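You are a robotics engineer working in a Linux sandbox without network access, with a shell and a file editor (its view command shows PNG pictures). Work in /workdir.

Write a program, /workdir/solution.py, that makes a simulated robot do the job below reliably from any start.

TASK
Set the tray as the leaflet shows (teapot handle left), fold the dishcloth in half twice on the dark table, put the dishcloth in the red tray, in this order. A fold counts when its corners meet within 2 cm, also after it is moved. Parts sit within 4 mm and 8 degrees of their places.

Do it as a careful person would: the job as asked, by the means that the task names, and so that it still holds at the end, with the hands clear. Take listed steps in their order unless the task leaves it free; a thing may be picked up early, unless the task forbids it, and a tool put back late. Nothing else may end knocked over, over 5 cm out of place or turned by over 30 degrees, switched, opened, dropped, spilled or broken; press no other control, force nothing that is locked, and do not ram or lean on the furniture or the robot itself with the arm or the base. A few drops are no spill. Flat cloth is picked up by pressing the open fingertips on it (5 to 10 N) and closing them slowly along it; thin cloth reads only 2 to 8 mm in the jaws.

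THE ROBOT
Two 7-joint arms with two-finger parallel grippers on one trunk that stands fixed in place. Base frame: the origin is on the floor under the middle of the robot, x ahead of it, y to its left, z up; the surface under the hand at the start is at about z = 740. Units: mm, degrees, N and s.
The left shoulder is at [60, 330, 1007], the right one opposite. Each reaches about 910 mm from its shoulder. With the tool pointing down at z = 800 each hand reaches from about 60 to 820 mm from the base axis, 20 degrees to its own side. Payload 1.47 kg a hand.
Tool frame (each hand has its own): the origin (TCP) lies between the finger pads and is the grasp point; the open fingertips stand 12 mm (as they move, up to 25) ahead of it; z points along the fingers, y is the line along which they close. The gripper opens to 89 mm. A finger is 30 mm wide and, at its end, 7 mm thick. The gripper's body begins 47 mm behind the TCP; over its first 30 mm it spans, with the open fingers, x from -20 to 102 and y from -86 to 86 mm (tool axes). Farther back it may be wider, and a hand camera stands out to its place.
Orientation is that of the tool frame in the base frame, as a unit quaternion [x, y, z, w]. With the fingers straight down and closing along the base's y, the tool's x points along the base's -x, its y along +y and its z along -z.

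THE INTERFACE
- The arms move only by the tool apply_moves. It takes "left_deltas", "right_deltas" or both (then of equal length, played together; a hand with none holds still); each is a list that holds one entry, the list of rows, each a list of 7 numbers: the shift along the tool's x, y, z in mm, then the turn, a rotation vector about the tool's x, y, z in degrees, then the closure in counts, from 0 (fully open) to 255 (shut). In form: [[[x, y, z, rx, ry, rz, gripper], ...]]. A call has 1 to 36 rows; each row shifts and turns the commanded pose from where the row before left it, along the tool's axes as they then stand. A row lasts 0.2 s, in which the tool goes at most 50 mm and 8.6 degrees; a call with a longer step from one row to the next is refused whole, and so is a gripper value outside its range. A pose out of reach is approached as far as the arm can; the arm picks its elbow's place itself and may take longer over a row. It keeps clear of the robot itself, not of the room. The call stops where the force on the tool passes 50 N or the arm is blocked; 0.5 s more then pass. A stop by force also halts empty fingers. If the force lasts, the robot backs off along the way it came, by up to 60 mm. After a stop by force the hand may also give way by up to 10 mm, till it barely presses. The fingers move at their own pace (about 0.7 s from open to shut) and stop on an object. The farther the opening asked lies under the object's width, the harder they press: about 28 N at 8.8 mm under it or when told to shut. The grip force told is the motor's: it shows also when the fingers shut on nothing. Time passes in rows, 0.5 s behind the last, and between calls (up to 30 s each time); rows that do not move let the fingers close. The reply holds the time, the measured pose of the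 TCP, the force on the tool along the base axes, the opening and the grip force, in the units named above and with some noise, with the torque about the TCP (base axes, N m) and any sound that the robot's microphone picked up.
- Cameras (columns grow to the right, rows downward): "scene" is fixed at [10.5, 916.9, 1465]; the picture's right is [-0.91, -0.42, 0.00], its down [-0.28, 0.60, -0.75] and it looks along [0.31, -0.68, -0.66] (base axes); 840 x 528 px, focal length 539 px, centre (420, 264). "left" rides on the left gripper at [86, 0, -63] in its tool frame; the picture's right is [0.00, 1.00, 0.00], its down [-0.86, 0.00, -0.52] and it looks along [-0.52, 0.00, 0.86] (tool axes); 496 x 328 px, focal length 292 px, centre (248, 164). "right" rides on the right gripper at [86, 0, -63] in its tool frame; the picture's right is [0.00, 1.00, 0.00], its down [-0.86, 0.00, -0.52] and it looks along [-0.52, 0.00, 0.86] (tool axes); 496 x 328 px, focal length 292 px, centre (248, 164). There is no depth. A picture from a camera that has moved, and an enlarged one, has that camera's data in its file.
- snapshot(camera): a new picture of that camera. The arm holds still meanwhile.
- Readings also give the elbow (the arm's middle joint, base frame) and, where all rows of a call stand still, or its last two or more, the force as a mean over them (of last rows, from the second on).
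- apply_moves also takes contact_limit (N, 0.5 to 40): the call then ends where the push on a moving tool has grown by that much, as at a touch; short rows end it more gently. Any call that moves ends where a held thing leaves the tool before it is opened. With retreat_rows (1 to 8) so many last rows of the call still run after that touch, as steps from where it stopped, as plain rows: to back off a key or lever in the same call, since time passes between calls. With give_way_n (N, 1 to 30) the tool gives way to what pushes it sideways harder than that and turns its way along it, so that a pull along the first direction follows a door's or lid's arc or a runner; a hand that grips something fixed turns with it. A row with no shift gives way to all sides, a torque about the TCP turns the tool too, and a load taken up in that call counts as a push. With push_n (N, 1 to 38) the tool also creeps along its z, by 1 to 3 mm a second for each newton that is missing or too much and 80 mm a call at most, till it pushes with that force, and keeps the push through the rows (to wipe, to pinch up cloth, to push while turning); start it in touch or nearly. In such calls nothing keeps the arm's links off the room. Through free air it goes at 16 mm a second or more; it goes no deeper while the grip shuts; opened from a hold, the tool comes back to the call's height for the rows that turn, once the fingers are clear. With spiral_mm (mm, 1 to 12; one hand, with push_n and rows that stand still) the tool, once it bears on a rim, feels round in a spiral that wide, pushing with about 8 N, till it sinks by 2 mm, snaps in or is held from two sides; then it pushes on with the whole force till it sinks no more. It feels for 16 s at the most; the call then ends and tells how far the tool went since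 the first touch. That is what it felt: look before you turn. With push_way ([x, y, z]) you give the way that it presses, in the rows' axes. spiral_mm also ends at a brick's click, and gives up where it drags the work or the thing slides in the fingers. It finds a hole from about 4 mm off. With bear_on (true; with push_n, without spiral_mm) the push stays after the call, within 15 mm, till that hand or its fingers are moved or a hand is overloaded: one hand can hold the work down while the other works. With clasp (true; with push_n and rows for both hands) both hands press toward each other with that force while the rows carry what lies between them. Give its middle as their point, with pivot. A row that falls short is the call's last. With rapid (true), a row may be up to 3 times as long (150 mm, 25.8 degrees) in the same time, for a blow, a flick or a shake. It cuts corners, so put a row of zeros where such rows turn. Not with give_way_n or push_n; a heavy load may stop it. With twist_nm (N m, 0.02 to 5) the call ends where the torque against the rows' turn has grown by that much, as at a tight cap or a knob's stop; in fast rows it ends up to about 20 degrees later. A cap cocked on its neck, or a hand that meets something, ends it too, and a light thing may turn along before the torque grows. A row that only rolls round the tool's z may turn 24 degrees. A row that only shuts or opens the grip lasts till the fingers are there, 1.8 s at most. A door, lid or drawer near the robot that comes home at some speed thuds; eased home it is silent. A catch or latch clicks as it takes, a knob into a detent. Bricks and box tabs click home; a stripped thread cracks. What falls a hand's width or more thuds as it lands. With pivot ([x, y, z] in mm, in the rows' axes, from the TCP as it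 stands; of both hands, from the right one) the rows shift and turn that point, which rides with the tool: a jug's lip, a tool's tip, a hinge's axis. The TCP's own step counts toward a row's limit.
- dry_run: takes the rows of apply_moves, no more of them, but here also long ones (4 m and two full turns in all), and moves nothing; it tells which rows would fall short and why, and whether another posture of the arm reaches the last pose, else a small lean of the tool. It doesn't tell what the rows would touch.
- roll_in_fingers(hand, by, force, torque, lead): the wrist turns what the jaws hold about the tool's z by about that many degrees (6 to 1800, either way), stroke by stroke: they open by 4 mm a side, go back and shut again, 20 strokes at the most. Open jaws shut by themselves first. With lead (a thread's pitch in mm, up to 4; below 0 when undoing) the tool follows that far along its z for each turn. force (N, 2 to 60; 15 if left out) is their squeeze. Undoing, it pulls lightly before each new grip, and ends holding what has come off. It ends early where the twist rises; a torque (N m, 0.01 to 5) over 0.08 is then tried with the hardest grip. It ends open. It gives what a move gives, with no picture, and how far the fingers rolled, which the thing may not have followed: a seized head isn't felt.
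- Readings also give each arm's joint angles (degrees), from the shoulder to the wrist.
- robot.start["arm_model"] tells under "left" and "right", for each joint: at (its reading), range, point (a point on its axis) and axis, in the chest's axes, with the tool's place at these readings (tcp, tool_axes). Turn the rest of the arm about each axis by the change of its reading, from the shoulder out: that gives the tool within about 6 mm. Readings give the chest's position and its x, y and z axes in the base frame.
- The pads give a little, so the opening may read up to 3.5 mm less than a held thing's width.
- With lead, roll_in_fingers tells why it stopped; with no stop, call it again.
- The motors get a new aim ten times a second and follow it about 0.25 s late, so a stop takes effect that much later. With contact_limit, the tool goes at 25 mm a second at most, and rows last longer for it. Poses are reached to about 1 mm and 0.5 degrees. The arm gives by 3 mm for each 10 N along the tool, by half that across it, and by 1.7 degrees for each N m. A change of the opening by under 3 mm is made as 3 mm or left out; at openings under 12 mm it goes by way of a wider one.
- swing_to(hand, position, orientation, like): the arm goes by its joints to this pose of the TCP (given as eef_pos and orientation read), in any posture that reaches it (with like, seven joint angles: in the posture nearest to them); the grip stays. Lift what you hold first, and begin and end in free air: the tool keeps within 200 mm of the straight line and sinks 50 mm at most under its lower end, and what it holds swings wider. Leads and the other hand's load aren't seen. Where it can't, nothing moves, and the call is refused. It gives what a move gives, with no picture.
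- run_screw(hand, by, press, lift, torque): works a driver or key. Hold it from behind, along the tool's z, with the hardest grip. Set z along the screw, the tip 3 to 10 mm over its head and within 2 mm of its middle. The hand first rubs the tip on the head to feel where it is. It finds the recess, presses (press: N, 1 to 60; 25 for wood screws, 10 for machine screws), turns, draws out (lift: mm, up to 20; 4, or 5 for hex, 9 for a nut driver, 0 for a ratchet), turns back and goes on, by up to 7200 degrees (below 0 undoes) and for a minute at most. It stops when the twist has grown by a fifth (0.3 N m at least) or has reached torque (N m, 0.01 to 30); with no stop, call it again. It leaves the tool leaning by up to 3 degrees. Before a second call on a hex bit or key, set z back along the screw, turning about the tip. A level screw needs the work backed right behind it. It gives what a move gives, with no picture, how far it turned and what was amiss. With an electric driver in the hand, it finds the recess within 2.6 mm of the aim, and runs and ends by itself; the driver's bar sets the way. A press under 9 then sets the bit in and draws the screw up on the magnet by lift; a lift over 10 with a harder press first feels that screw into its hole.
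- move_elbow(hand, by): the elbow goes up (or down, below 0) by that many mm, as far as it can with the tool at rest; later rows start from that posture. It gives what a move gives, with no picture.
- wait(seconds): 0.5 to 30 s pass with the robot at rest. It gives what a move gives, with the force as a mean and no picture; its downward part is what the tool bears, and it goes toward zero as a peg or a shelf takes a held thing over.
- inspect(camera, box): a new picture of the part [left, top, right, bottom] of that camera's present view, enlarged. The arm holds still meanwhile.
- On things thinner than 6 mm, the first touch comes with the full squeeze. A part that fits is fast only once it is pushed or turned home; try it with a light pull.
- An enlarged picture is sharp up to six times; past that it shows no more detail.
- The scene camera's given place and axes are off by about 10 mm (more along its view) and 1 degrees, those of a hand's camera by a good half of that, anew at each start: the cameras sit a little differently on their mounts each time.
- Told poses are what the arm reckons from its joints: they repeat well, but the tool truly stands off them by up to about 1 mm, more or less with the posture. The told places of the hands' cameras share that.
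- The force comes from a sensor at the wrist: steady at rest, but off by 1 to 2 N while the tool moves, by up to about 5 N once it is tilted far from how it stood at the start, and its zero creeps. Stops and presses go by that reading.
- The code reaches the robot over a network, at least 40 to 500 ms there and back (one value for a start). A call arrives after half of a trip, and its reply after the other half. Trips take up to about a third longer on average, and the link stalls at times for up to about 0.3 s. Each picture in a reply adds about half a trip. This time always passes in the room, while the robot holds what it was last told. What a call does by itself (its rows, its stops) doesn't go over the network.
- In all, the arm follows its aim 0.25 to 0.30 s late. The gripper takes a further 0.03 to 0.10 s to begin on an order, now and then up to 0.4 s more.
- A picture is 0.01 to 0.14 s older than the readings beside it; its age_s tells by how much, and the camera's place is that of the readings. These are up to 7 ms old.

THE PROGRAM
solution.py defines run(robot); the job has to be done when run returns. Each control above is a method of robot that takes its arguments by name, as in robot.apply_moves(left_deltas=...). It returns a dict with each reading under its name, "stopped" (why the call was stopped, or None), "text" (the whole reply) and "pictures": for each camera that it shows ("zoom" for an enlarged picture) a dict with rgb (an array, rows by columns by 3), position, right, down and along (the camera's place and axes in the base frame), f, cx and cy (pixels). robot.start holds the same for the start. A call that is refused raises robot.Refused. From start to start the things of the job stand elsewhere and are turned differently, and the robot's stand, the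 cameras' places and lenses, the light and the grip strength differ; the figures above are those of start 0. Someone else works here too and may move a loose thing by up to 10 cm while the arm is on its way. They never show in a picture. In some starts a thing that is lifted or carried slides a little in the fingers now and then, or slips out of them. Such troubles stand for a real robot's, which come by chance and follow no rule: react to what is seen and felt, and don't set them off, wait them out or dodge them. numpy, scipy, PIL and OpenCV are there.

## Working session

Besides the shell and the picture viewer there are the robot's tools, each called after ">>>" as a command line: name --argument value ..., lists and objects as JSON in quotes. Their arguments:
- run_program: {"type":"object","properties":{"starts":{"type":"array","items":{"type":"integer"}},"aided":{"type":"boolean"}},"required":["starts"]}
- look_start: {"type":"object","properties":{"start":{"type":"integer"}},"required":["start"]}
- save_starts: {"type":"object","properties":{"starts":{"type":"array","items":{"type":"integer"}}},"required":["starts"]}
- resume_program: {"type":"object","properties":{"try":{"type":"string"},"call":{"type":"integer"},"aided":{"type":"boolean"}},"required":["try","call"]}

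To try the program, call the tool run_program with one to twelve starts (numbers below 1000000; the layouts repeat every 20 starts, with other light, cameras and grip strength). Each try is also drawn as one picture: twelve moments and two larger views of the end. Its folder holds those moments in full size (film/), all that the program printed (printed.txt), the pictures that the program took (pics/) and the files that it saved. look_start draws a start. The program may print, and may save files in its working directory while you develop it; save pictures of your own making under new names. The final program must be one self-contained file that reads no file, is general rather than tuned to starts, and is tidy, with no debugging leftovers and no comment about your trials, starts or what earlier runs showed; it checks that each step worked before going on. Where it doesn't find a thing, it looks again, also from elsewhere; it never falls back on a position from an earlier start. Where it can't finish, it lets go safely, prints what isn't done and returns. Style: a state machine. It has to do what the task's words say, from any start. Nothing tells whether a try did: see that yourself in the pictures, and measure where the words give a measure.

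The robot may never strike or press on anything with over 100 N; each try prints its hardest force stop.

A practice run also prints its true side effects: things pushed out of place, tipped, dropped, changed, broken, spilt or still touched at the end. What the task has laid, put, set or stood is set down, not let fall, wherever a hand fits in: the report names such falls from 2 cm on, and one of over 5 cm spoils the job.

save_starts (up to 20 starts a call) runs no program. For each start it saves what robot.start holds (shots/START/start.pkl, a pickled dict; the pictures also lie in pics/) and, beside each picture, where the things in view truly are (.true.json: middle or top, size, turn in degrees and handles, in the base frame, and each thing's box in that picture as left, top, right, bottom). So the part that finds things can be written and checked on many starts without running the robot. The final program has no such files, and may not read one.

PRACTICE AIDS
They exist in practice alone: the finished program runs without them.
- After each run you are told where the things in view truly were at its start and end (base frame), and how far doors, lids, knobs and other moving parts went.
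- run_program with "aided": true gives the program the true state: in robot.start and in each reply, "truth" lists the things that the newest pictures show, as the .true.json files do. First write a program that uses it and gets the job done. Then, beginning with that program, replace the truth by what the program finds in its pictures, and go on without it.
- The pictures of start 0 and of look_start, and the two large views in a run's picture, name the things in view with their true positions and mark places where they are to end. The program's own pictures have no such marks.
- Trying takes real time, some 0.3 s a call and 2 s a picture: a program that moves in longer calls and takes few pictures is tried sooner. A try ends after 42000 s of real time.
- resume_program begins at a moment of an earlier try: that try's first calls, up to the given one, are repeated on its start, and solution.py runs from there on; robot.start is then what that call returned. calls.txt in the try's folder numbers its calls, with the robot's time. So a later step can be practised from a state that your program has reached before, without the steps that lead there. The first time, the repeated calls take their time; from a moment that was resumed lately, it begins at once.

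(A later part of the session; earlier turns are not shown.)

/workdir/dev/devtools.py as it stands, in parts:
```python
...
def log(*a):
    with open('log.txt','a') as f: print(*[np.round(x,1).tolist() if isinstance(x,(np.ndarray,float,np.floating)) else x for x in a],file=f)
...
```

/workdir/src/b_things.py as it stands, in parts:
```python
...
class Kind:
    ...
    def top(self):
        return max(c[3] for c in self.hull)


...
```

>>> run_program --starts '[2,7,9,10,16,18,8,11,1,5,13,15]' --aided true

```text
start 2: the program ran to its end; ended at 137 s after 62 calls; force stops 0; side effects: none; picture: runs/023_start2/film.png
truly, at the start (base frame, mm): clay teapot middle [375.0, 211.0, 772.0], turned -2.0 degrees; tea strainer middle [344.0, 62.0, 758.0], turned 84.0 degrees; teapot lid middle [353.0, -33.0, 756.0], turned 116.0 degrees; green tea caddy middle [441.0, 55.0, 775.0], turned 96.0 degrees; caddy lid middle [507.0, -53.0, 750.0], turned 87.0 degrees; tasting cup middle [590.0, 319.0, 765.0], turned 132.0 degrees; tasting cup middle [591.0, 431.0, 765.0], turned -9.0 degrees; tasting cup middle [502.0, 366.0, 765.0], turned 27.0 degrees; tasting cup middle [339.0, 374.0, 765.0], turned -117.0 degrees; dishcloth middle [491.0, -249.0, 741.0], its own corners [[317.0, -104.0, 741.0], [314.0, -377.0, 741.0], [657.0, -386.0, 741.0], [660.0, -113.0, 742.0]], 100% lying open; dark table top [630.0, -100.0, 740.0], turned -90.0 degrees; towel basket top [500.0, -500.0, 745.0], turned -90.0 degrees; bamboo tea tray middle [585.0, 125.0, 748.0], turned -90.0 degrees; red tray middle [500.0, -500.0, 755.0], turned -90.0 degrees; tea tray leaflet middle [826.0, 163.0, 873.0], turned -94.0 degrees
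truly, at the end (base frame, mm): clay teapot middle [375.0, 211.0, 772.0], turned -2.0 degrees; tea strainer middle [344.0, 62.0, 758.0], turned 84.0 degrees; teapot lid middle [353.0, -33.0, 756.0], turned 116.0 degrees; green tea caddy middle [441.0, 55.0, 775.0], turned 96.0 degrees; caddy lid middle [507.0, -53.0, 750.0], turned 87.0 degrees; tasting cup middle [590.0, 319.0, 765.0], turned 132.0 degrees; tasting cup middle [591.0, 431.0, 765.0], turned -9.0 degrees; tasting cup middle [502.0, 366.0, 765.0], turned 27.0 degrees; tasting cup middle [339.0, 374.0, 765.0], turned -117.0 degrees; dishcloth middle [528.0, -483.0, 762.0], its own corners [[490.0, -375.0, 776.0], [584.0, -472.0, 761.0], [603.0, -468.0, 746.0], [544.0, -356.0, 773.0]], 27% lying open; dark table top [630.0, -100.0, 740.0], turned -90.0 degrees; towel basket top [500.0, -500.0, 745.0], turned -90.0 degrees; red tray middle [500.0, -500.0, 755.0], turned -90.0 degrees; bamboo tea tray middle [585.0, 125.0, 748.0], turned -90.0 degrees

start 7: the program ran to its end; ended at 144 s after 61 calls; force stops 0; side effects: none; picture: runs/023_start7/film.png
truly, at the start (base frame, mm): clay teapot middle [389.0, 343.0, 772.0], turned -6.0 degrees; tea strainer middle [338.0, 209.0, 758.0], turned 98.0 degrees; teapot lid middle [331.0, 126.0, 756.0], turned 94.0 degrees; green tea caddy middle [435.0, 198.0, 775.0], turned 83.0 degrees; caddy lid middle [452.0, 122.0, 750.0], turned 83.0 degrees; tasting cup middle [645.0, 488.0, 765.0], turned 62.0 degrees; tasting cup middle [624.0, 588.0, 765.0], turned 146.0 degrees; tasting cup middle [429.0, 483.0, 765.0], turned -67.0 degrees; tasting cup middle [451.0, 575.0, 765.0], turned -150.0 degrees; dishcloth middle [532.0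, -87.0, 741.0], its own corners [[365.0, 66.0, 741.0], [349.0, -206.0, 741.0], [691.0, -233.0, 741.0], [707.0, 41.0, 742.0]], 100% lying open; dark table top [630.0, 50.0, 740.0], turned -90.0 degrees; towel basket top [500.0, -350.0, 745.0], turned -90.0 degrees; bamboo tea tray middle [585.0, 275.0, 748.0], turned -90.0 degrees; red tray middle [500.0, -350.0, 755.0], turned -90.0 degrees
truly, at the end (base frame, mm): clay teapot middle [389.0, 343.0, 772.0], turned -6.0 degrees; tea strainer middle [338.0, 209.0, 758.0], turned 98.0 degrees; teapot lid middle [331.0, 126.0, 756.0], turned 94.0 degrees; green tea caddy middle [435.0, 198.0, 775.0], turned 83.0 degrees; caddy lid middle [452.0, 122.0, 750.0], turned 83.0 degrees; tasting cup middle [645.0, 488.0, 765.0], turned 62.0 degrees; tasting cup middle [624.0, 588.0, 765.0], turned 146.0 degrees; tasting cup middle [429.0, 483.0, 765.0], turned -67.0 degrees; tasting cup middle [451.0, 575.0, 765.0], turned -150.0 degrees; dishcloth middle [497.0, -346.0, 751.0], its own corners [[583.0, -276.0, 748.0], [573.0, -284.0, 747.0], [575.0, -284.0, 746.0], [599.0, -325.0, 747.0]], 30% lying open; dark table top [630.0, 50.0, 740.0], turned -90.0 degrees; towel basket top [500.0, -350.0, 745.0], turned -90.0 degrees; red tray middle [500.0, -350.0, 755.0], turned -90.0 degrees; bamboo tea tray middle [585.0, 275.0, 748.0], turned -90.0 degrees

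start 9: the program ran to its end; ended at 144 s after 65 calls; force stops 0; side effects: none; picture: runs/023_start9/film.png
truly, at the start (base frame, mm): clay teapot middle [340.0, 283.0, 772.0], turned -3.0 degrees; tea strainer middle [321.0, 150.0, 758.0], turned 110.0 degrees; teapot lid middle [314.0, 62.0, 756.0], turned 93.0 degrees; green tea caddy middle [405.0, 152.0, 775.0], turned 87.0 degrees; caddy lid middle [400.0, 66.0, 750.0], turned 94.0 degrees; tasting cup middle [390.0, 400.0, 765.0], turned 94.0 degrees; tasting cup middle [598.0, 442.0, 765.0], turned -101.0 degrees; tasting cup middle [514.0, 423.0, 765.0], turned -13.0 degrees; tasting cup middle [469.0, 545.0, 765.0], turned -31.0 degrees; dishcloth middle [436.0, -135.0, 741.0], its own corners [[254.0, 0.0, 741.0], [266.0, -273.0, 741.0], [609.0, -264.0, 741.0], [597.0, 9.0, 742.0]], 100% lying open; dark table top [580.0, 0.0, 740.0], turned -90.0 degrees; towel basket top [450.0, -400.0, 745.0], turned -90.0 degrees; bamboo tea tray middle [535.0, 225.0, 748.0], turned -90.0 degrees
truly, at the end (base frame, mm): clay teapot middle [340.0, 283.0, 772.0], turned -3.0 degrees; tea strainer middle [321.0, 150.0, 758.0], turned 110.0 degrees; teapot lid middle [314.0, 62.0, 756.0], turned 93.0 degrees; green tea caddy middle [405.0, 152.0, 775.0], turned 87.0 degrees; caddy lid middle [400.0, 66.0, 750.0], turned 94.0 degrees; tasting cup middle [390.0, 400.0, 765.0], turned 94.0 degrees; tasting cup middle [598.0, 442.0, 765.0], turned -101.0 degrees; tasting cup middle [514.0, 423.0, 765.0], turned -13.0 degrees; tasting cup middle [469.0, 545.0, 765.0], turned -31.0 degrees; dishcloth middle [452.0, -411.0, 751.0], its own corners [[541.0, -340.0, 746.0], [515.0, -340.0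, 746.0], [527.0, -356.0, 746.0], [545.0, -356.0, 748.0]], 28% lying open; dark table top [580.0, 0.0, 740.0], turned -90.0 degrees; towel basket top [450.0, -400.0, 745.0], turned -90.0 degrees; red tray middle [450.0, -400.0, 755.0], turned -90.0 degrees; bamboo tea tray middle [535.0, 225.0, 748.0], turned -90.0 degrees

start 10: the program ran to its end; ended at 154 s after 63 calls; force stops 0; side effects: none; picture: runs/023_start10/film.png
truly, at the start (base frame, mm): clay teapot middle [274.0, 381.0, 772.0], turned -10.0 degrees; tea strainer middle [231.0, 251.0, 758.0], turned 99.0 degrees; teapot lid middle [244.0, 170.0, 756.0], turned 87.0 degrees; green tea caddy middle [549.0, 506.0, 775.0], turned -78.0 degrees; caddy lid middle [341.0, 224.0, 750.0], turned 95.0 degrees; tasting cup middle [314.0, 514.0, 765.0], turned -79.0 degrees; tasting cup middle [650.0, 605.0, 765.0], turned -61.0 degrees; tasting cup middle [459.0, 543.0, 765.0], turned 46.0 degrees; tasting cup middle [344.0, 623.0, 765.0], turned 60.0 degrees; dishcloth middle [428.0, -33.0, 741.0], its own corners [[243.0, 98.0, 741.0], [261.0, -175.0, 741.0], [604.0, -158.0, 741.0], [586.0, 115.0, 742.0]], 100% lying open; dark table top [530.0, 100.0, 740.0], turned -90.0 degrees; towel basket top [400.0, -300.0, 745.0], turned -90.0 degrees; bamboo tea tray middle [485.0, 325.0, 748.0], turned -90.0 degrees; tea tray leaflet middle [721.0, 326.0, 873.0], turned -96.0 degrees; red tray middle [400.0, -300.0, 755.0], turned -90.0 degrees
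truly, at the end (base frame, mm): clay teapot middle [274.0, 381.0, 772.0], turned -10.0 degrees; tea strainer middle [231.0, 251.0, 758.0], turned 99.0 degrees; teapot lid middle [244.0, 170.0, 756.0], turned 87.0 degrees; green tea caddy middle [549.0, 506.0, 775.0], turned -78.0 degrees; caddy lid middle [341.0, 224.0, 750.0], turned 95.0 degrees; tasting cup middle [314.0, 514.0, 765.0], turned -79.0 degrees; tasting cup middle [650.0, 605.0, 765.0], turned -61.0 degrees; tasting cup middle [459.0, 543.0, 765.0], turned 46.0 degrees; tasting cup middle [344.0, 623.0, 765.0], turned 60.0 degrees; dishcloth middle [393.0, -295.0, 750.0], its own corners [[472.0, -218.0, 747.0], [467.0, -223.0, 746.0], [473.0, -237.0, 746.0], [462.0, -232.0, 752.0]], 27% lying open; dark table top [530.0, 100.0, 740.0], turned -90.0 degrees; towel basket top [400.0, -300.0, 745.0], turned -90.0 degrees; red tray middle [400.0, -300.0, 755.0], turned -90.0 degrees; bamboo tea tray middle [485.0, 325.0, 748.0], turned -90.0 degrees; tea tray leaflet middle [721.0, 326.0, 873.0], turned -96.0 degrees

start 16: the program ran to its end; ended at 158 s after 61 calls; force stops 0; side effects: none; picture: runs/023_start16/film.png
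truly, at the start (base frame, mm): clay teapot middle [411.0, 280.0, 772.0], turned -1.0 degrees; tea strainer middle [344.0, 159.0, 758.0], turned 100.0 degrees; teapot lid middle [352.0, 78.0, 756.0], turned 87.0 degrees; green tea caddy middle [447.0, 143.0, 775.0], turned 93.0 degrees; caddy lid middle [433.0, 55.0, 750.0], turned 81.0 degrees; tasting cup middle [353.0, 433.0, 765.0], turned 66.0 degrees; tasting cup middle [583.0, 520.0, 765.0], turned -10.0 degrees; tasting cup middle [582.0, 414.0, 765.0], turned -98.0 degrees; tasting cup middle [445.0, 468.0, 765.0], turned -119.0 degrees; dishcloth middle [528.0, -133.0, 741.0], its own corners [[346.0, 1.0, 741.0], [359.0, -272.0, 741.0], [702.0, -261.0, 741.0], [689.0, 12.0, 742.0]], 100% lying open; dark table top [630.0, 0.0, 740.0], turned -90.0 degrees; bamboo tea tray middle [585.0, 225.0, 748.0], turned -90.0 degrees; red tray middle [500.0, -400.0, 755.0], turned -90.0 degrees
truly, at the end (base frame, mm): clay teapot middle [411.0, 280.0, 772.0], turned -1.0 degrees; tea strainer middle [344.0, 159.0, 758.0], turned 100.0 degrees; teapot lid middle [352.0, 78.0, 756.0], turned 87.0 degrees; green tea caddy middle [447.0, 143.0, 775.0], turned 93.0 degrees; caddy lid middle [433.0, 55.0, 750.0], turned 81.0 degrees; tasting cup middle [353.0, 433.0, 765.0], turned 66.0 degrees; tasting cup middle [583.0, 520.0, 765.0], turned -10.0 degrees; tasting cup middle [582.0, 414.0, 765.0], turned -98.0 degrees; tasting cup middle [445.0, 468.0, 765.0], turned -119.0 degrees; dishcloth middle [491.0, -383.0, 757.0], its own corners [[418.0, -251.0, 741.0], [449.0, -278.0, 743.0], [594.0, -348.0, 746.0], [606.0, -349.0, 749.0]], 39% lying open; dark table top [630.0, 0.0, 740.0], turned -90.0 degrees;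 towel basket top [500.0, -400.0, 745.0], turned -90.0 degrees; red tray middle [500.0, -400.0, 755.0], turned -90.0 degrees; bamboo tea tray middle [585.0, 225.0, 748.0], turned -90.0 degrees

start 18: the program ran to its end; ended at 139 s after 63 calls; force stops 0; side effects: none; picture: runs/023_start18/film.png
truly, at the start (base frame, mm): clay teapot middle [393.0, 223.0, 772.0], turned -93.0 degrees; tea strainer middle [355.0, 73.0, 758.0], turned 76.0 degrees; teapot lid middle [366.0, -45.0, 756.0], turned 94.0 degrees; green tea caddy middle [455.0, 119.0, 775.0], turned 0.0 degrees; caddy lid middle [442.0, -32.0, 750.0], turned 90.0 degrees; tasting cup middle [500.0, 327.0, 765.0], turned 2.0 degrees; tasting cup middle [337.0, 438.0, 765.0], turned -24.0 degrees; tasting cup middle [567.0, 440.0, 765.0], turned 68.0 degrees; tasting cup middle [484.0, 415.0, 765.0], turned -104.0 degrees; dishcloth middle [469.0, -234.0, 741.0], its own corners [[301.0, -83.0, 741.0], [287.0, -356.0, 741.0], [630.0, -379.0, 741.0], [643.0, -105.0, 742.0]], 100% lying open; dark table top [630.0, -100.0, 740.0], turned -90.0 degrees; towel basket top [500.0, -500.0, 745.0], turned -90.0 degrees; bamboo tea tray middle [585.0, 125.0, 748.0], turned -90.0 degrees; tea tray leaflet middle [824.0, 104.0, 873.0], turned -81.0 degrees; red tray middle [500.0, -500.0, 755.0], turned -90.0 degrees
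truly, at the end (base frame, mm): clay teapot middle [393.0, 223.0, 772.0], turned -93.0 degrees; tea strainer middle [355.0, 73.0, 758.0], turned 76.0 degrees; teapot lid middle [366.0, -45.0, 756.0], turned 94.0 degrees; green tea caddy middle [455.0, 119.0, 775.0], turned 0.0 degrees; caddy lid middle [442.0, -32.0, 750.0], turned 90.0 degrees; dishcloth middle [491.0, -502.0, 752.0], its own corners [[527.0, -406.0, 783.0], [536.0, -415.0, 746.0], [574.0, -451.0, 746.0], [600.0, -477.0, 747.0]], 32% lying open; dark table top [630.0, -100.0, 740.0], turned -90.0 degrees; towel basket top [500.0, -500.0, 745.0], turned -90.0 degrees; red tray middle [500.0, -500.0, 755.0], turned -90.0 degrees; red end cap middle [500.0, 685.0, 753.0], turned 90.0 degrees; red end cap middle [500.0, 740.0, 753.0], turned 90.0 degrees; bamboo tea tray middle [585.0, 125.0, 748.0], turned -90.0 degrees

start 8: the program ran to its end; ended at 172 s after 63 calls; force stops 0; side effects: none; picture: runs/023_start8/film.png
truly, at the start (base frame, mm): clay teapot middle [324.0, 327.0, 772.0], turned -3.0 degrees; tea strainer middle [302.0, 192.0, 758.0], turned 75.0 degrees; teapot lid middle [299.0, 106.0, 756.0], turned 96.0 degrees; green tea caddy middle [401.0, 210.0, 775.0], turned 91.0 degrees; caddy lid middle [417.0, 93.0, 750.0], turned -84.0 degrees; tasting cup middle [323.0, 465.0, 765.0], turned 72.0 degrees; tasting cup middle [492.0, 542.0, 765.0], turned -27.0 degrees; tasting cup middle [629.0, 555.0, 765.0], turned 134.0 degrees; tasting cup middle [429.0, 456.0, 765.0], turned -8.0 degrees; dishcloth middle [425.0, -88.0, 741.0], its own corners [[251.0, 57.0, 741.0], [248.0, -217.0, 741.0], [591.0, -227.0, 741.0], [594.0, 47.0, 742.0]], 100%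 lying open; dark table top [580.0, 50.0, 740.0], turned -90.0 degrees; towel basket top [450.0, -350.0, 745.0], turned -90.0 degrees; bamboo tea tray middle [535.0, 275.0, 748.0], turned -90.0 degrees; tea tray leaflet middle [762.0, 263.0, 873.0], turned -84.0 degrees; red tray middle [450.0, -350.0, 755.0], turned -90.0 degrees
truly, at the end (base frame, mm): clay teapot middle [324.0, 327.0, 772.0], turned -3.0 degrees; tea strainer middle [302.0, 192.0, 758.0], turned 75.0 degrees; teapot lid middle [299.0, 106.0, 756.0], turned 96.0 degrees; green tea caddy middle [401.0, 210.0, 775.0], turned 91.0 degrees; caddy lid middle [417.0, 93.0, 750.0], turned -84.0 degrees; tasting cup middle [323.0, 465.0, 765.0], turned 72.0 degrees; tasting cup middle [492.0, 542.0, 765.0], turned -27.0 degrees; tasting cup middle [629.0, 555.0, 765.0], turned 134.0 degrees; tasting cup middle [429.0, 456.0, 765.0], turned -8.0 degrees; dishcloth middle [449.0, -360.0, 752.0], its own corners [[540.0, -292.0, 746.0], [517.0, -292.0, 748.0], [521.0, -287.0, 746.0], [519.0, -304.0, 752.0]], 27% lying open; dark table top [580.0, 50.0, 740.0], turned -90.0 degrees; towel basket top [450.0, -350.0, 745.0], turned -90.0 degrees; red tray middle [450.0, -350.0, 755.0], turned -90.0 degrees; bamboo tea tray middle [535.0, 275.0, 748.0], turned -90.0 degrees; tea tray leaflet middle [762.0, 263.0, 873.0], turned -84.0 degrees

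start 11: the program ran to its end; ended at 150 s after 65 calls; force stops 0; side effects: none; picture: runs/023_start11/film.png
truly, at the start (base frame, mm): clay teapot middle [415.0, 356.0, 772.0], turned -3.0 degrees; tea strainer middle [331.0, 190.0, 758.0], turned 95.0 degrees; teapot lid middle [345.0, 109.0, 756.0], turned 84.0 degrees; green tea caddy middle [442.0, 223.0, 775.0], turned 100.0 degrees; caddy lid middle [576.0, 94.0, 750.0], turned 160.0 degrees; tasting cup middle [613.0, 477.0, 765.0], turned -10.0 degrees; tasting cup middle [518.0, 539.0, 765.0], turned 152.0 degrees; tasting cup middle [681.0, 586.0, 765.0], turned -40.0 degrees; tasting cup middle [411.0, 516.0, 765.0], turned 85.0 degrees; dishcloth middle [469.0, -90.0, 741.0], its own corners [[296.0, 56.0, 741.0], [292.0, -218.0, 741.0], [634.0, -228.0, 741.0], [638.0, 45.0, 742.0]], 100% lying open; dark table top [630.0, 50.0, 740.0], turned -90.0 degrees; towel basket top [500.0, -350.0, 745.0], turned -90.0 degrees; bamboo tea tray middle [585.0, 275.0, 748.0], turned -90.0 degrees
truly, at the end (base frame, mm): teapot lid middle [345.0, 109.0, 756.0], turned 84.0 degrees; caddy lid middle [576.0, 94.0, 750.0], turned 160.0 degrees; tasting cup middle [613.0, 477.0, 765.0], turned -10.0 degrees; tasting cup middle [681.0, 586.0, 765.0], turned -40.0 degrees; dishcloth middle [494.0, -353.0, 753.0], its own corners [[547.0, -256.0, 773.0], [550.0, -280.0, 746.0], [576.0, -302.0, 746.0], [593.0, -311.0, 747.0]], 30% lying open; dark table top [630.0, 50.0, 740.0], turned -90.0 degrees; towel basket top [500.0, -350.0, 745.0], turned -90.0 degrees; red tray middle [500.0, -350.0, 755.0], turned -90.0 degrees; bamboo tea tray middle [585.0, 275.0, 748.0], turned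 -90.0 degrees

start 1: the program ran to its end; ended at 151 s after 63 calls; force stops 0; side effects: none; picture: runs/023_start1/film.png
truly, at the start (base frame, mm): clay teapot middle [367.0, 294.0, 772.0], turned 1.0 degrees; tea strainer middle [361.0, 162.0, 758.0], turned 104.0 degrees; teapot lid middle [327.0, 77.0, 756.0], turned 90.0 degrees; green tea caddy middle [452.0, 164.0, 775.0], turned 94.0 degrees; caddy lid middle [431.0, 60.0, 750.0], turned 97.0 degrees; tasting cup middle [380.0, 542.0, 765.0], turned 46.0 degrees; tasting cup middle [772.0, 397.0, 765.0], turned 54.0 degrees; tasting cup middle [527.0, 416.0, 765.0], turned 47.0 degrees; tasting cup middle [376.0, 451.0, 765.0], turned -14.0 degrees; dishcloth middle [466.0, -130.0, 741.0], its own corners [[286.0, 7.0, 741.0], [295.0, -266.0, 741.0], [638.0, -261.0, 741.0], [629.0, 12.0, 742.0]], 100% lying open; dark table top [630.0, 0.0, 740.0], turned -90.0 degrees; towel basket top [500.0, -400.0, 745.0], turned -90.0 degrees; bamboo tea tray middle [585.0, 225.0, 748.0], turned -90.0 degrees; red tray middle [500.0, -400.0, 755.0], turned -90.0 degrees
truly, at the end (base frame, mm): clay teapot middle [367.0, 294.0, 772.0], turned 1.0 degrees; tea strainer middle [361.0, 162.0, 758.0], turned 104.0 degrees; teapot lid middle [327.0, 77.0, 756.0], turned 90.0 degrees; tasting cup middle [380.0, 542.0, 765.0], turned 46.0 degrees; tasting cup middle [772.0, 397.0, 765.0], turned 54.0 degrees; tasting cup middle [527.0, 416.0, 765.0], turned 47.0 degrees; tasting cup middle [376.0, 451.0, 765.0], turned -14.0 degrees; dishcloth middle [501.0, -429.0, 758.0], its own corners [[583.0, -356.0, 746.0], [564.0, -358.0, 746.0], [588.0, -405.0, 746.0], [589.0, -374.0, 747.0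]], 25% lying open; dark table top [630.0, 0.0, 740.0], turned -90.0 degrees; towel basket top [500.0, -400.0, 745.0], turned -90.0 degrees; red tray middle [500.0, -400.0, 755.0], turned -90.0 degrees; bamboo tea tray middle [585.0, 225.0, 748.0], turned -90.0 degrees

start 5: the program ran to its end; ended at 129 s after 58 calls; force stops 0; side effects: none; picture: runs/023_start5/film.png
truly, at the start (base frame, mm): clay teapot middle [386.0, 216.0, 772.0], turned -7.0 degrees; tea strainer middle [338.0, 55.0, 758.0], turned 78.0 degrees; teapot lid middle [352.0, -30.0, 756.0], turned 93.0 degrees; green tea caddy middle [577.0, -61.0, 775.0], turned 97.0 degrees; caddy lid middle [438.0, 27.0, 750.0], turned 71.0 degrees; tasting cup middle [504.0, 313.0, 765.0], turned 44.0 degrees; tasting cup middle [345.0, 348.0, 765.0], turned 137.0 degrees; tasting cup middle [607.0, 304.0, 765.0], turned -170.0 degrees; tasting cup middle [635.0, 379.0, 765.0], turned -80.0 degrees; dishcloth middle [478.0, -239.0, 741.0], its own corners [[303.0, -96.0, 741.0], [302.0, -369.0, 741.0], [645.0, -376.0, 741.0], [646.0, -103.0, 742.0]], 100% lying open; dark table top [630.0, -100.0, 740.0], turned -90.0 degrees; towel basket top [500.0, -500.0, 745.0], turned -90.0 degrees; bamboo tea tray middle [585.0, 125.0, 748.0], turned -90.0 degrees; red tray middle [500.0, -500.0, 755.0], turned -90.0 degrees
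truly, at the end (base frame, mm): clay teapot middle [386.0, 216.0, 772.0], turned -7.0 degrees; tea strainer middle [338.0, 55.0, 758.0], turned 78.0 degrees; teapot lid middle [352.0, -30.0, 756.0], turned 93.0 degrees; green tea caddy middle [577.0, -61.0, 775.0], turned 97.0 degrees; caddy lid middle [438.0, 27.0, 750.0], turned 71.0 degrees; tasting cup middle [504.0, 313.0, 765.0], turned 44.0 degrees; tasting cup middle [345.0, 348.0, 765.0], turned 137.0 degrees; tasting cup middle [607.0, 304.0, 765.0], turned -170.0 degrees; tasting cup middle [635.0, 379.0, 765.0], turned -80.0 degrees; dishcloth middle [544.0, -472.0, 759.0], its own corners [[490.0, -406.0, 774.0], [541.0, -464.0, 756.0], [602.0, -416.0, 774.0], [533.0, -326.0, 742.0]], 39% lying open; dark table top [630.0, -100.0, 740.0], turned -90.0 degrees; towel basket top [500.0, -500.0, 745.0], turned -90.0 degrees; red tray middle [500.0, -500.0, 755.0], turned -90.0 degrees; red end cap middle [500.0, 685.0, 753.0], turned 90.0 degrees; orange offer flag middle [580.0, 700.0, 773.0], turned -90.0 degrees; bamboo tea tray middle [585.0, 125.0, 748.0], turned -90.0 degrees

start 13: the program ran to its end; ended at 178 s after 62 calls; force stops 0; side effects: none; picture: runs/023_start13/film.png
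truly, at the start (base frame, mm): clay teapot middle [390.0, 189.0, 772.0], turned 8.0 degrees; tea strainer middle [340.0, 51.0, 758.0], turned 86.0 degrees; teapot lid middle [352.0, -31.0, 756.0], turned 77.0 degrees; green tea caddy middle [459.0, 329.0, 775.0], turned 45.0 degrees; caddy lid middle [443.0, -57.0, 750.0], turned 99.0 degrees; tasting cup middle [448.0, 44.0, 765.0], turned -40.0 degrees; tasting cup middle [720.0, 437.0, 765.0], turned 57.0 degrees; tasting cup middle [565.0, 303.0, 765.0], turned 85.0 degrees; tasting cup middle [360.0, 340.0, 765.0], turned -176.0 degrees; dishcloth middle [511.0, -225.0, 741.0], its own corners [[339.0, -79.0, 741.0], [333.0, -352.0, 741.0], [676.0, -365.0, 741.0], [681.0, -92.0, 742.0]], 100% lying open; dark table top [630.0, -100.0, 740.0], turned -90.0 degrees; towel basket top [500.0, -500.0, 745.0], turned -90.0 degrees; bamboo tea tray middle [585.0, 125.0, 748.0], turned -90.0 degrees; tea tray leaflet middle [807.0, 31.0, 873.0], turned -84.0 degrees; red tray middle [500.0, -500.0, 755.0], turned -90.0 degrees
truly, at the end (base frame, mm): clay teapot middle [390.0, 189.0, 772.0], turned 8.0 degrees; green tea caddy middle [459.0, 329.0, 775.0], turned 45.0 degrees; tasting cup middle [448.0, 44.0, 765.0], turned -40.0 degrees; tasting cup middle [720.0, 437.0, 765.0], turned 57.0 degrees; tasting cup middle [565.0, 303.0, 765.0], turned 85.0 degrees; tasting cup middle [360.0, 340.0, 765.0], turned -176.0 degrees; dishcloth middle [554.0, -463.0, 760.0], its own corners [[491.0, -406.0, 782.0], [531.0, -558.0, 746.0], [639.0, -396.0, 749.0], [550.0, -296.0, 741.0]], 47% lying open; dark table top [630.0, -100.0, 740.0], turned -90.0 degrees; towel basket top [500.0, -500.0, 745.0], turned -90.0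 degrees; red tray middle [500.0, -500.0, 755.0], turned -90.0 degrees; red end cap middle [500.0, 685.0, 753.0], turned 90.0 degrees; orange offer flag middle [580.0, 700.0, 773.0], turned -90.0 degrees; red end cap middle [500.0, 740.0, 753.0], turned 90.0 degrees; bamboo tea tray middle [585.0, 125.0, 748.0], turned -90.0 degrees

start 15: the program ran to its end; ended at 137 s after 63 calls; force stops 0; side effects: none; picture: runs/023_start15/film.png
truly, at the start (base frame, mm): clay teapot middle [361.0, 380.0, 772.0], turned 1.0 degrees; tea strainer middle [326.0, 255.0, 758.0], turned 90.0 degrees; teapot lid middle [287.0, 166.0, 756.0], turned 92.0 degrees; green tea caddy middle [311.0, 520.0, 775.0], turned 139.0 degrees; caddy lid middle [401.0, 169.0, 750.0], turned 104.0 degrees; tasting cup middle [461.0, 614.0, 765.0], turned -47.0 degrees; tasting cup middle [621.0, 515.0, 765.0], turned 72.0 degrees; tasting cup middle [395.0, 517.0, 765.0], turned 165.0 degrees; tasting cup middle [562.0, 624.0, 765.0], turned 100.0 degrees; dishcloth middle [487.0, -35.0, 741.0], its own corners [[323.0, 120.0, 741.0], [302.0, -152.0, 741.0], [644.0, -184.0, 741.0], [664.0, 89.0, 742.0]], 100% lying open; dark table top [580.0, 100.0, 740.0], turned -90.0 degrees; towel basket top [450.0, -300.0, 745.0], turned -90.0 degrees; bamboo tea tray middle [535.0, 325.0, 748.0], turned -90.0 degrees; red tray middle [450.0, -300.0, 755.0], turned -90.0 degrees; tea tray leaflet middle [782.0, 252.0, 873.0], turned -87.0 degrees
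truly, at the end (base frame, mm): clay teapot middle [361.0, 380.0, 772.0], turned 1.0 degrees; tea strainer middle [326.0, 255.0, 758.0], turned 90.0 degrees; teapot lid middle [287.0, 166.0, 756.0], turned 92.0 degrees; green tea caddy middle [311.0, 520.0, 775.0], turned 139.0 degrees; caddy lid middle [401.0, 169.0, 750.0], turned 104.0 degrees; tasting cup middle [461.0, 614.0, 765.0], turned -47.0 degrees; tasting cup middle [621.0, 515.0, 765.0], turned 72.0 degrees; tasting cup middle [395.0, 517.0, 765.0], turned 165.0 degrees; tasting cup middle [562.0, 624.0, 765.0], turned 100.0 degrees; dishcloth middle [452.0, -307.0, 751.0], its own corners [[540.0, -236.0, 746.0], [518.0, -236.0, 748.0], [530.0, -237.0, 746.0], [510.0, -244.0, 754.0]], 26% lying open; dark table top [580.0, 100.0, 740.0], turned -90.0 degrees; towel basket top [450.0, -300.0, 745.0], turned -90.0 degrees; red tray middle [450.0, -300.0, 755.0], turned -90.0 degrees; bamboo tea tray middle [535.0, 325.0, 748.0], turned -90.0 degrees; tea tray leaflet middle [782.0, 252.0, 873.0], turned -87.0 degrees
```

```bash
cd /workdir; cat > dev/sum.sh <<'E'
r=$1; shift; for s in $@; do echo -n "$s: "; grep -vE "^cal|sheet|^ w" runs/${r}_start$s/log.txt | cut -c1-120 | sed 's/ top.*//; s/\[\[/[/g; s/\]\]/]/g; s/, /,/g; s/\],\[/|/g; s/ pinch//' | tr '\n' ';'; echo; done
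E
sh dev/sum.sh 023 2 16 1 7 18 5 9 8 13 10 11 15
```

```text
2: PAR (60,22,'soft',30,0,66,0,'rise');STOP 50.9 the move fell short [('right',[613.0,-357.0,930.0|-36.0,22.0,39.0,100.0,-15.0,64.0,98.0]),('left';fold1 e1 [-8,0|-4,4] e2 [13,-269|17,-265] max 269;STOP 82.0 the move fell short [('left',[572.0,-118.0,864.0|35.0,70.0,14.0,23.0,-4.0,95.0,48.0]),('right',[;STOP 90.3 the move fell short [('left',[561.0,-125.0,814.0|37.0,74.0,14.0,24.0,-7.0,93.0,32.0]),('right',[; bal [0.1,0.3] z [58.0,56.3] [47.2,48.4] w [0.0,0.0] [0.0,0.0];lifted e1 [-8,0|-4,4] e2 [13,-269|17,-265] max 269;STOP 93.3 the move fell short [('right',[590.0,-236.0,851.0|-24.0,25.0,38.0,110.0,-19.0,52.0,68.0]),('left';STOP 95.0 the move fell short [('right',[590.0,-248.0,857.0|-25.0,24.0,38.0,110.0,-18.0,52.0,66.0]),('left';fold2 e1 [-8,0|-4,4] e2 [13,-269|17,-265] max 269; bal [0.5] z [1.4] [2.0] w [4.0] [4.0];lifted e1 [-34,18|-45,-8] e2 [32,-236|21,-262] max 262;tray e1 [-19,-4|-54,-19] e2 [94,-97|59,-112] max 149;
16: PAR (60,22,'soft',30,0,72,0,'soft');fold1 e1 [-8,4|-3,5] e2 [4,-274|9,-273] max 278; bal [0.1,-0.3] z [1.4,1.4] [2.2,2.3] w [2.5,2.9] [2.5,2.9];lifted e1 [-9,-4|-15,12] e2 [14,-236|8,-220] max 236;fold2 e1 [-101,-75|-145,38] e2 [27,-115|-17,-2] max 149; bal [1.0] z [1.5] [1.3] w [6.8] [6.8];lifted e1 [-99,-72|-166,65] e2 [53,-138|-14,-1] max 178;tray e1 [-145,70|-188,98] e2 [31,-27|-12,1] max 212;
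1: PAR (60,22,'soft',30,0,72,12,'rise');fold1 e1 [-5,4|-1,4] e2 [4,-274|8,-274] max 278; bal [-0.5,-0.3] z [1.2,2.4] [4.8,4.7] w [2.3,3.9] [2.3,3.9];lifted e1 [-3,-1|0,13] e2 [-10,-217|-7,-203] max 217;fold2 e1 [-24,38|-7,16] e2 [-21,-8|-4,-30] max 46; bal [1.0] z [3.3] [5.0] w [9.8] [8.6];lifted e1 [-24,39|-7,17] e2 [-21,-4|-4,-26] max 45;tray e1 [-24,47|-6,18] e2 [-19,-2|-1,-31] max 52;
7: PAR (68,22,'soft',30,0,66,0,'soft');fold1 e1 [-5,2|1,2] e2 [2,-274|8,-274] max 276; bal [-0.1,-0.2] z [2.2,1.5] [4.0,2.2] w [7.3,7.3] [3.5,7.3];lifted e1 [-2,1|-20,28] e2 [21,-217|3,-190] max 219;fold2 e1 [-6,20|-25,30] e2 [7,-85|-12,-75] max 105; bal [0.5] z [3.4] [6.1] w [6.8] [5.9];lifted e1 [-6,16|-28,39] e2 [3,-74|-19,-51] max 90;tray e1 [-2,0|-16,49] e2 [-10,-8|-24,41] max 51;
18: PAR (68,22,'soft',30,0,72,0,'rise');fold1 e1 [-4,2|0,3] e2 [1,-273|5,-272] max 275; bal [-0.1,0.2] z [1.3,1.9] [2.9,2.5] w [4.4,11.8] [4.4,11.8];lifted e1 [-1,1|-2,10] e2 [-8,-212|-9,-203] max 213;fold2 e1 [-37,21|-72,62] e2 [15,-33|-20,8] max 95; bal [1.0] z [3.5] [5.4] w [11.1] [7.8];lifted e1 [-40,30|-84,81] e2 [18,-35|-26,16] max 116;tray e1 [-38,36|-73,71] e2 [9,-9|-26,26] max 108;
5: PAR (68,22,'soft',30,0,72,12,'soft');STOP 50.2 the move fell short [('right',[612.0,-355.0,929.0|-42.0,24.0,46.0,100.0,-19.0,64.0,101.0]),('left;fold1 e1 [-10,0|-18,0] e2 [28,-262|20,-262] max 264;STOP 70.2 the move fell short [('left',[562.0,-174.0,847.0|30.0,49.0,25.0,72.0,-30.0,52.0,-138.0]),('right';STOP 78.7 stopped in row 1 (left hand): the arm was blocked (hand on the other arm); the commanded pose is now the measu; bal [-0.6,-0.2] z [47.1,45.7] [45.3,43.8] w [0.0,0.0] [0.0,0.0];lifted e1 [-10,0|-18,0] e2 [28,-262|20,-262] max 264;STOP 83.2 the move fell short [('right',[536.0,-207.0,861.0|-56.0,48.0,82.0,116.0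,-50.0,66.0,58.0]),('left';fold2 e1 [-10,0|-18,0] e2 [28,-262|20,-262] max 264; bal [0.0] z [1.3] [1.7] w [5.2] [3.2];lifted e1 [-9,13|-39,-21] e2 [37,-220|7,-254] max 254;tray e1 [-61,-48|-43,-80] e2 [51,-58|69,-90] max 138;
9: PAR (60,20,'rise',30,0,66,0,'rise');fold1 e1 [-5,4|-4,5] e2 [4,-274|5,-273] max 278; bal [-0.3,-0.3] z [1.1,1.8] [2.4,2.6] w [4.7,3.7] [4.0,3.7];lifted e1 [-5,1|2,10] e2 [-21,-215|-14,-206] max 216;fold2 e1 [-8,12|-4,12] e2 [-34,-3|-30,-3] max 39; bal [0.8] z [2.9] [4.1] w [4.0] [4.0];lifted e1 [-9,11|-3,13] e2 [-34,-1|-28,1] max 38;tray e1 [-12,16|-4,16] e2 [-26,0|-18,0] max 34;
8: PAR (60,20,'rise',30,0,72,0,'soft');fold1 e1 [-7,2|1,3] e2 [1,-274|9,-273] max 276; bal [-0.4,-0.4] z [1.0,2.1] [2.5,2.5] w [8.3,4.4] [8.1,4.4];lifted e1 [0,0|-2,15] e2 [-20,-212|-22,-197] max 212;fold2 e1 [1,8|-7,18] e2 [-30,0|-38,10] max 41; bal [1.0] z [2.6] [6.2] w [3.1] [3.1];lifted e1 [0,8|14,18] e2 [-29,-2|-15,8] max 30;tray e1 [-4,-5|21,12] e2 [-23,0|2,17] max 24;
13: PAR (60,20,'rise',30,0,72,12,'rise');STOP 59.6 the move fell short [('right',[617.0,-358.0,933.0|-34.0,22.0,37.0,99.0,-15.0,64.0,97.0]),('left',;fold1 e1 [-1,-3|-9,0] e2 [11,-267|3,-264] max 267;STOP 80.3 the move fell short [('left',[586.0,-157.0,858.0|33.0,52.0,22.0,63.0,-29.0,61.0,-118.0]),('right';STOP 124.7 the move fell short [('left',[592.0,-170.0,774.0|34.0,62.0,20.0,59.0,-31.0,55.0,-117.0]),('right; bal [-0.4,0.7] z [2.9,3.9] [5.8,6.3] w [2.8,2.5] [2.8,2.5];lifted e1 [-16,11|-7,-16] e2 [-11,-232|-2,-259] max 259;STOP 128.6 the move fell short [('right',[600.0,-267.0,783.0|-14.0,30.0,22.0,111.0,-15.0,41.0,15.0]),('left;STOP 130.8 the move fell short [('right',[600.0,-280.0,789.0|-15.0,30.0,22.0,110.0,-15.0,43.0,14.0]),('left;fold2 e1 [-14,3|-12,-3] e2 [-2,-256|0,-262] max 262; bal [0.1] z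 [1.9] [2.1] w [5.9] [5.9];lifted e1 [-3,50|-31,-31] e2 [18,-177|-10,-258] max 258;tray e1 [-108,-162|-59,-110] e2 [40,-152|89,-100] max 262;
10: PAR (68,20,'rise',30,0,66,0,'soft');fold1 e1 [-4,2|-1,3] e2 [3,-273|6,-272] max 275; bal [-0.0,-0.3] z [1.3,2.5] [2.3,2.9] w [3.0,3.7] [2.2,3.7];lifted e1 [-5,-12|-2,13] e2 [7,-207|10,-182] max 207;fold2 e1 [6,19|-3,18] e2 [-5,-8|-14,-9] max 29; bal [0.9] z [2.5] [5.5] w [6.3] [3.0];lifted e1 [3,18|2,25] e2 [-5,-5|-6,2] max 25;tray e1 [-6,14|10,14] e2 [-5,-5|11,-5] max 19;
11: PAR (68,20,'rise',30,0,72,0,'rise');fold1 e1 [0,7|-1,6] e2 [-8,-273|-9,-274] max 280; bal [-0.4,-0.4] z [0.9,1.6] [1.5,1.9] w [8.9,12.7] [4.1,12.4];lifted e1 [0,3|1,16] e2 [-20,-218|-19,-205] max 221;fold2 e1 [-41,-11|-56,57] e2 [-4,-68|-19,0] max 79; bal [0.7] z [3.0] [3.8] w [6.5] [3.5];lifted e1 [-42,1|-53,64] e2 [-6,-58|-17,5] max 83;tray e1 [-26,22|-46,55] e2 [3,-24|-17,9] max 76;
15: PAR (68,20,'rise',30,0,72,12,'soft');fold1 e1 [-7,2|1,2] e2 [-6,-274|2,-274] max 276; bal [-0.3,-0.6] z [0.9,2.3] [2.1,2.7] w [9.1,4.8] [4.0,4.8];lifted e1 [-8,2|7,-1] e2 [-16,-180|-1,-183] max 183;fold2 e1 [-11,5|4,-1] e2 [-25,-4|-10,-10] max 25; bal [0.9] z [2.6] [9.0] w [3.6] [3.2];lifted e1 [-12,6|24,10] e2 [-23,-4|13,0] max 26;tray e1 [-12,1|30,8] e2 [-22,0|20,7] max 32;
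```

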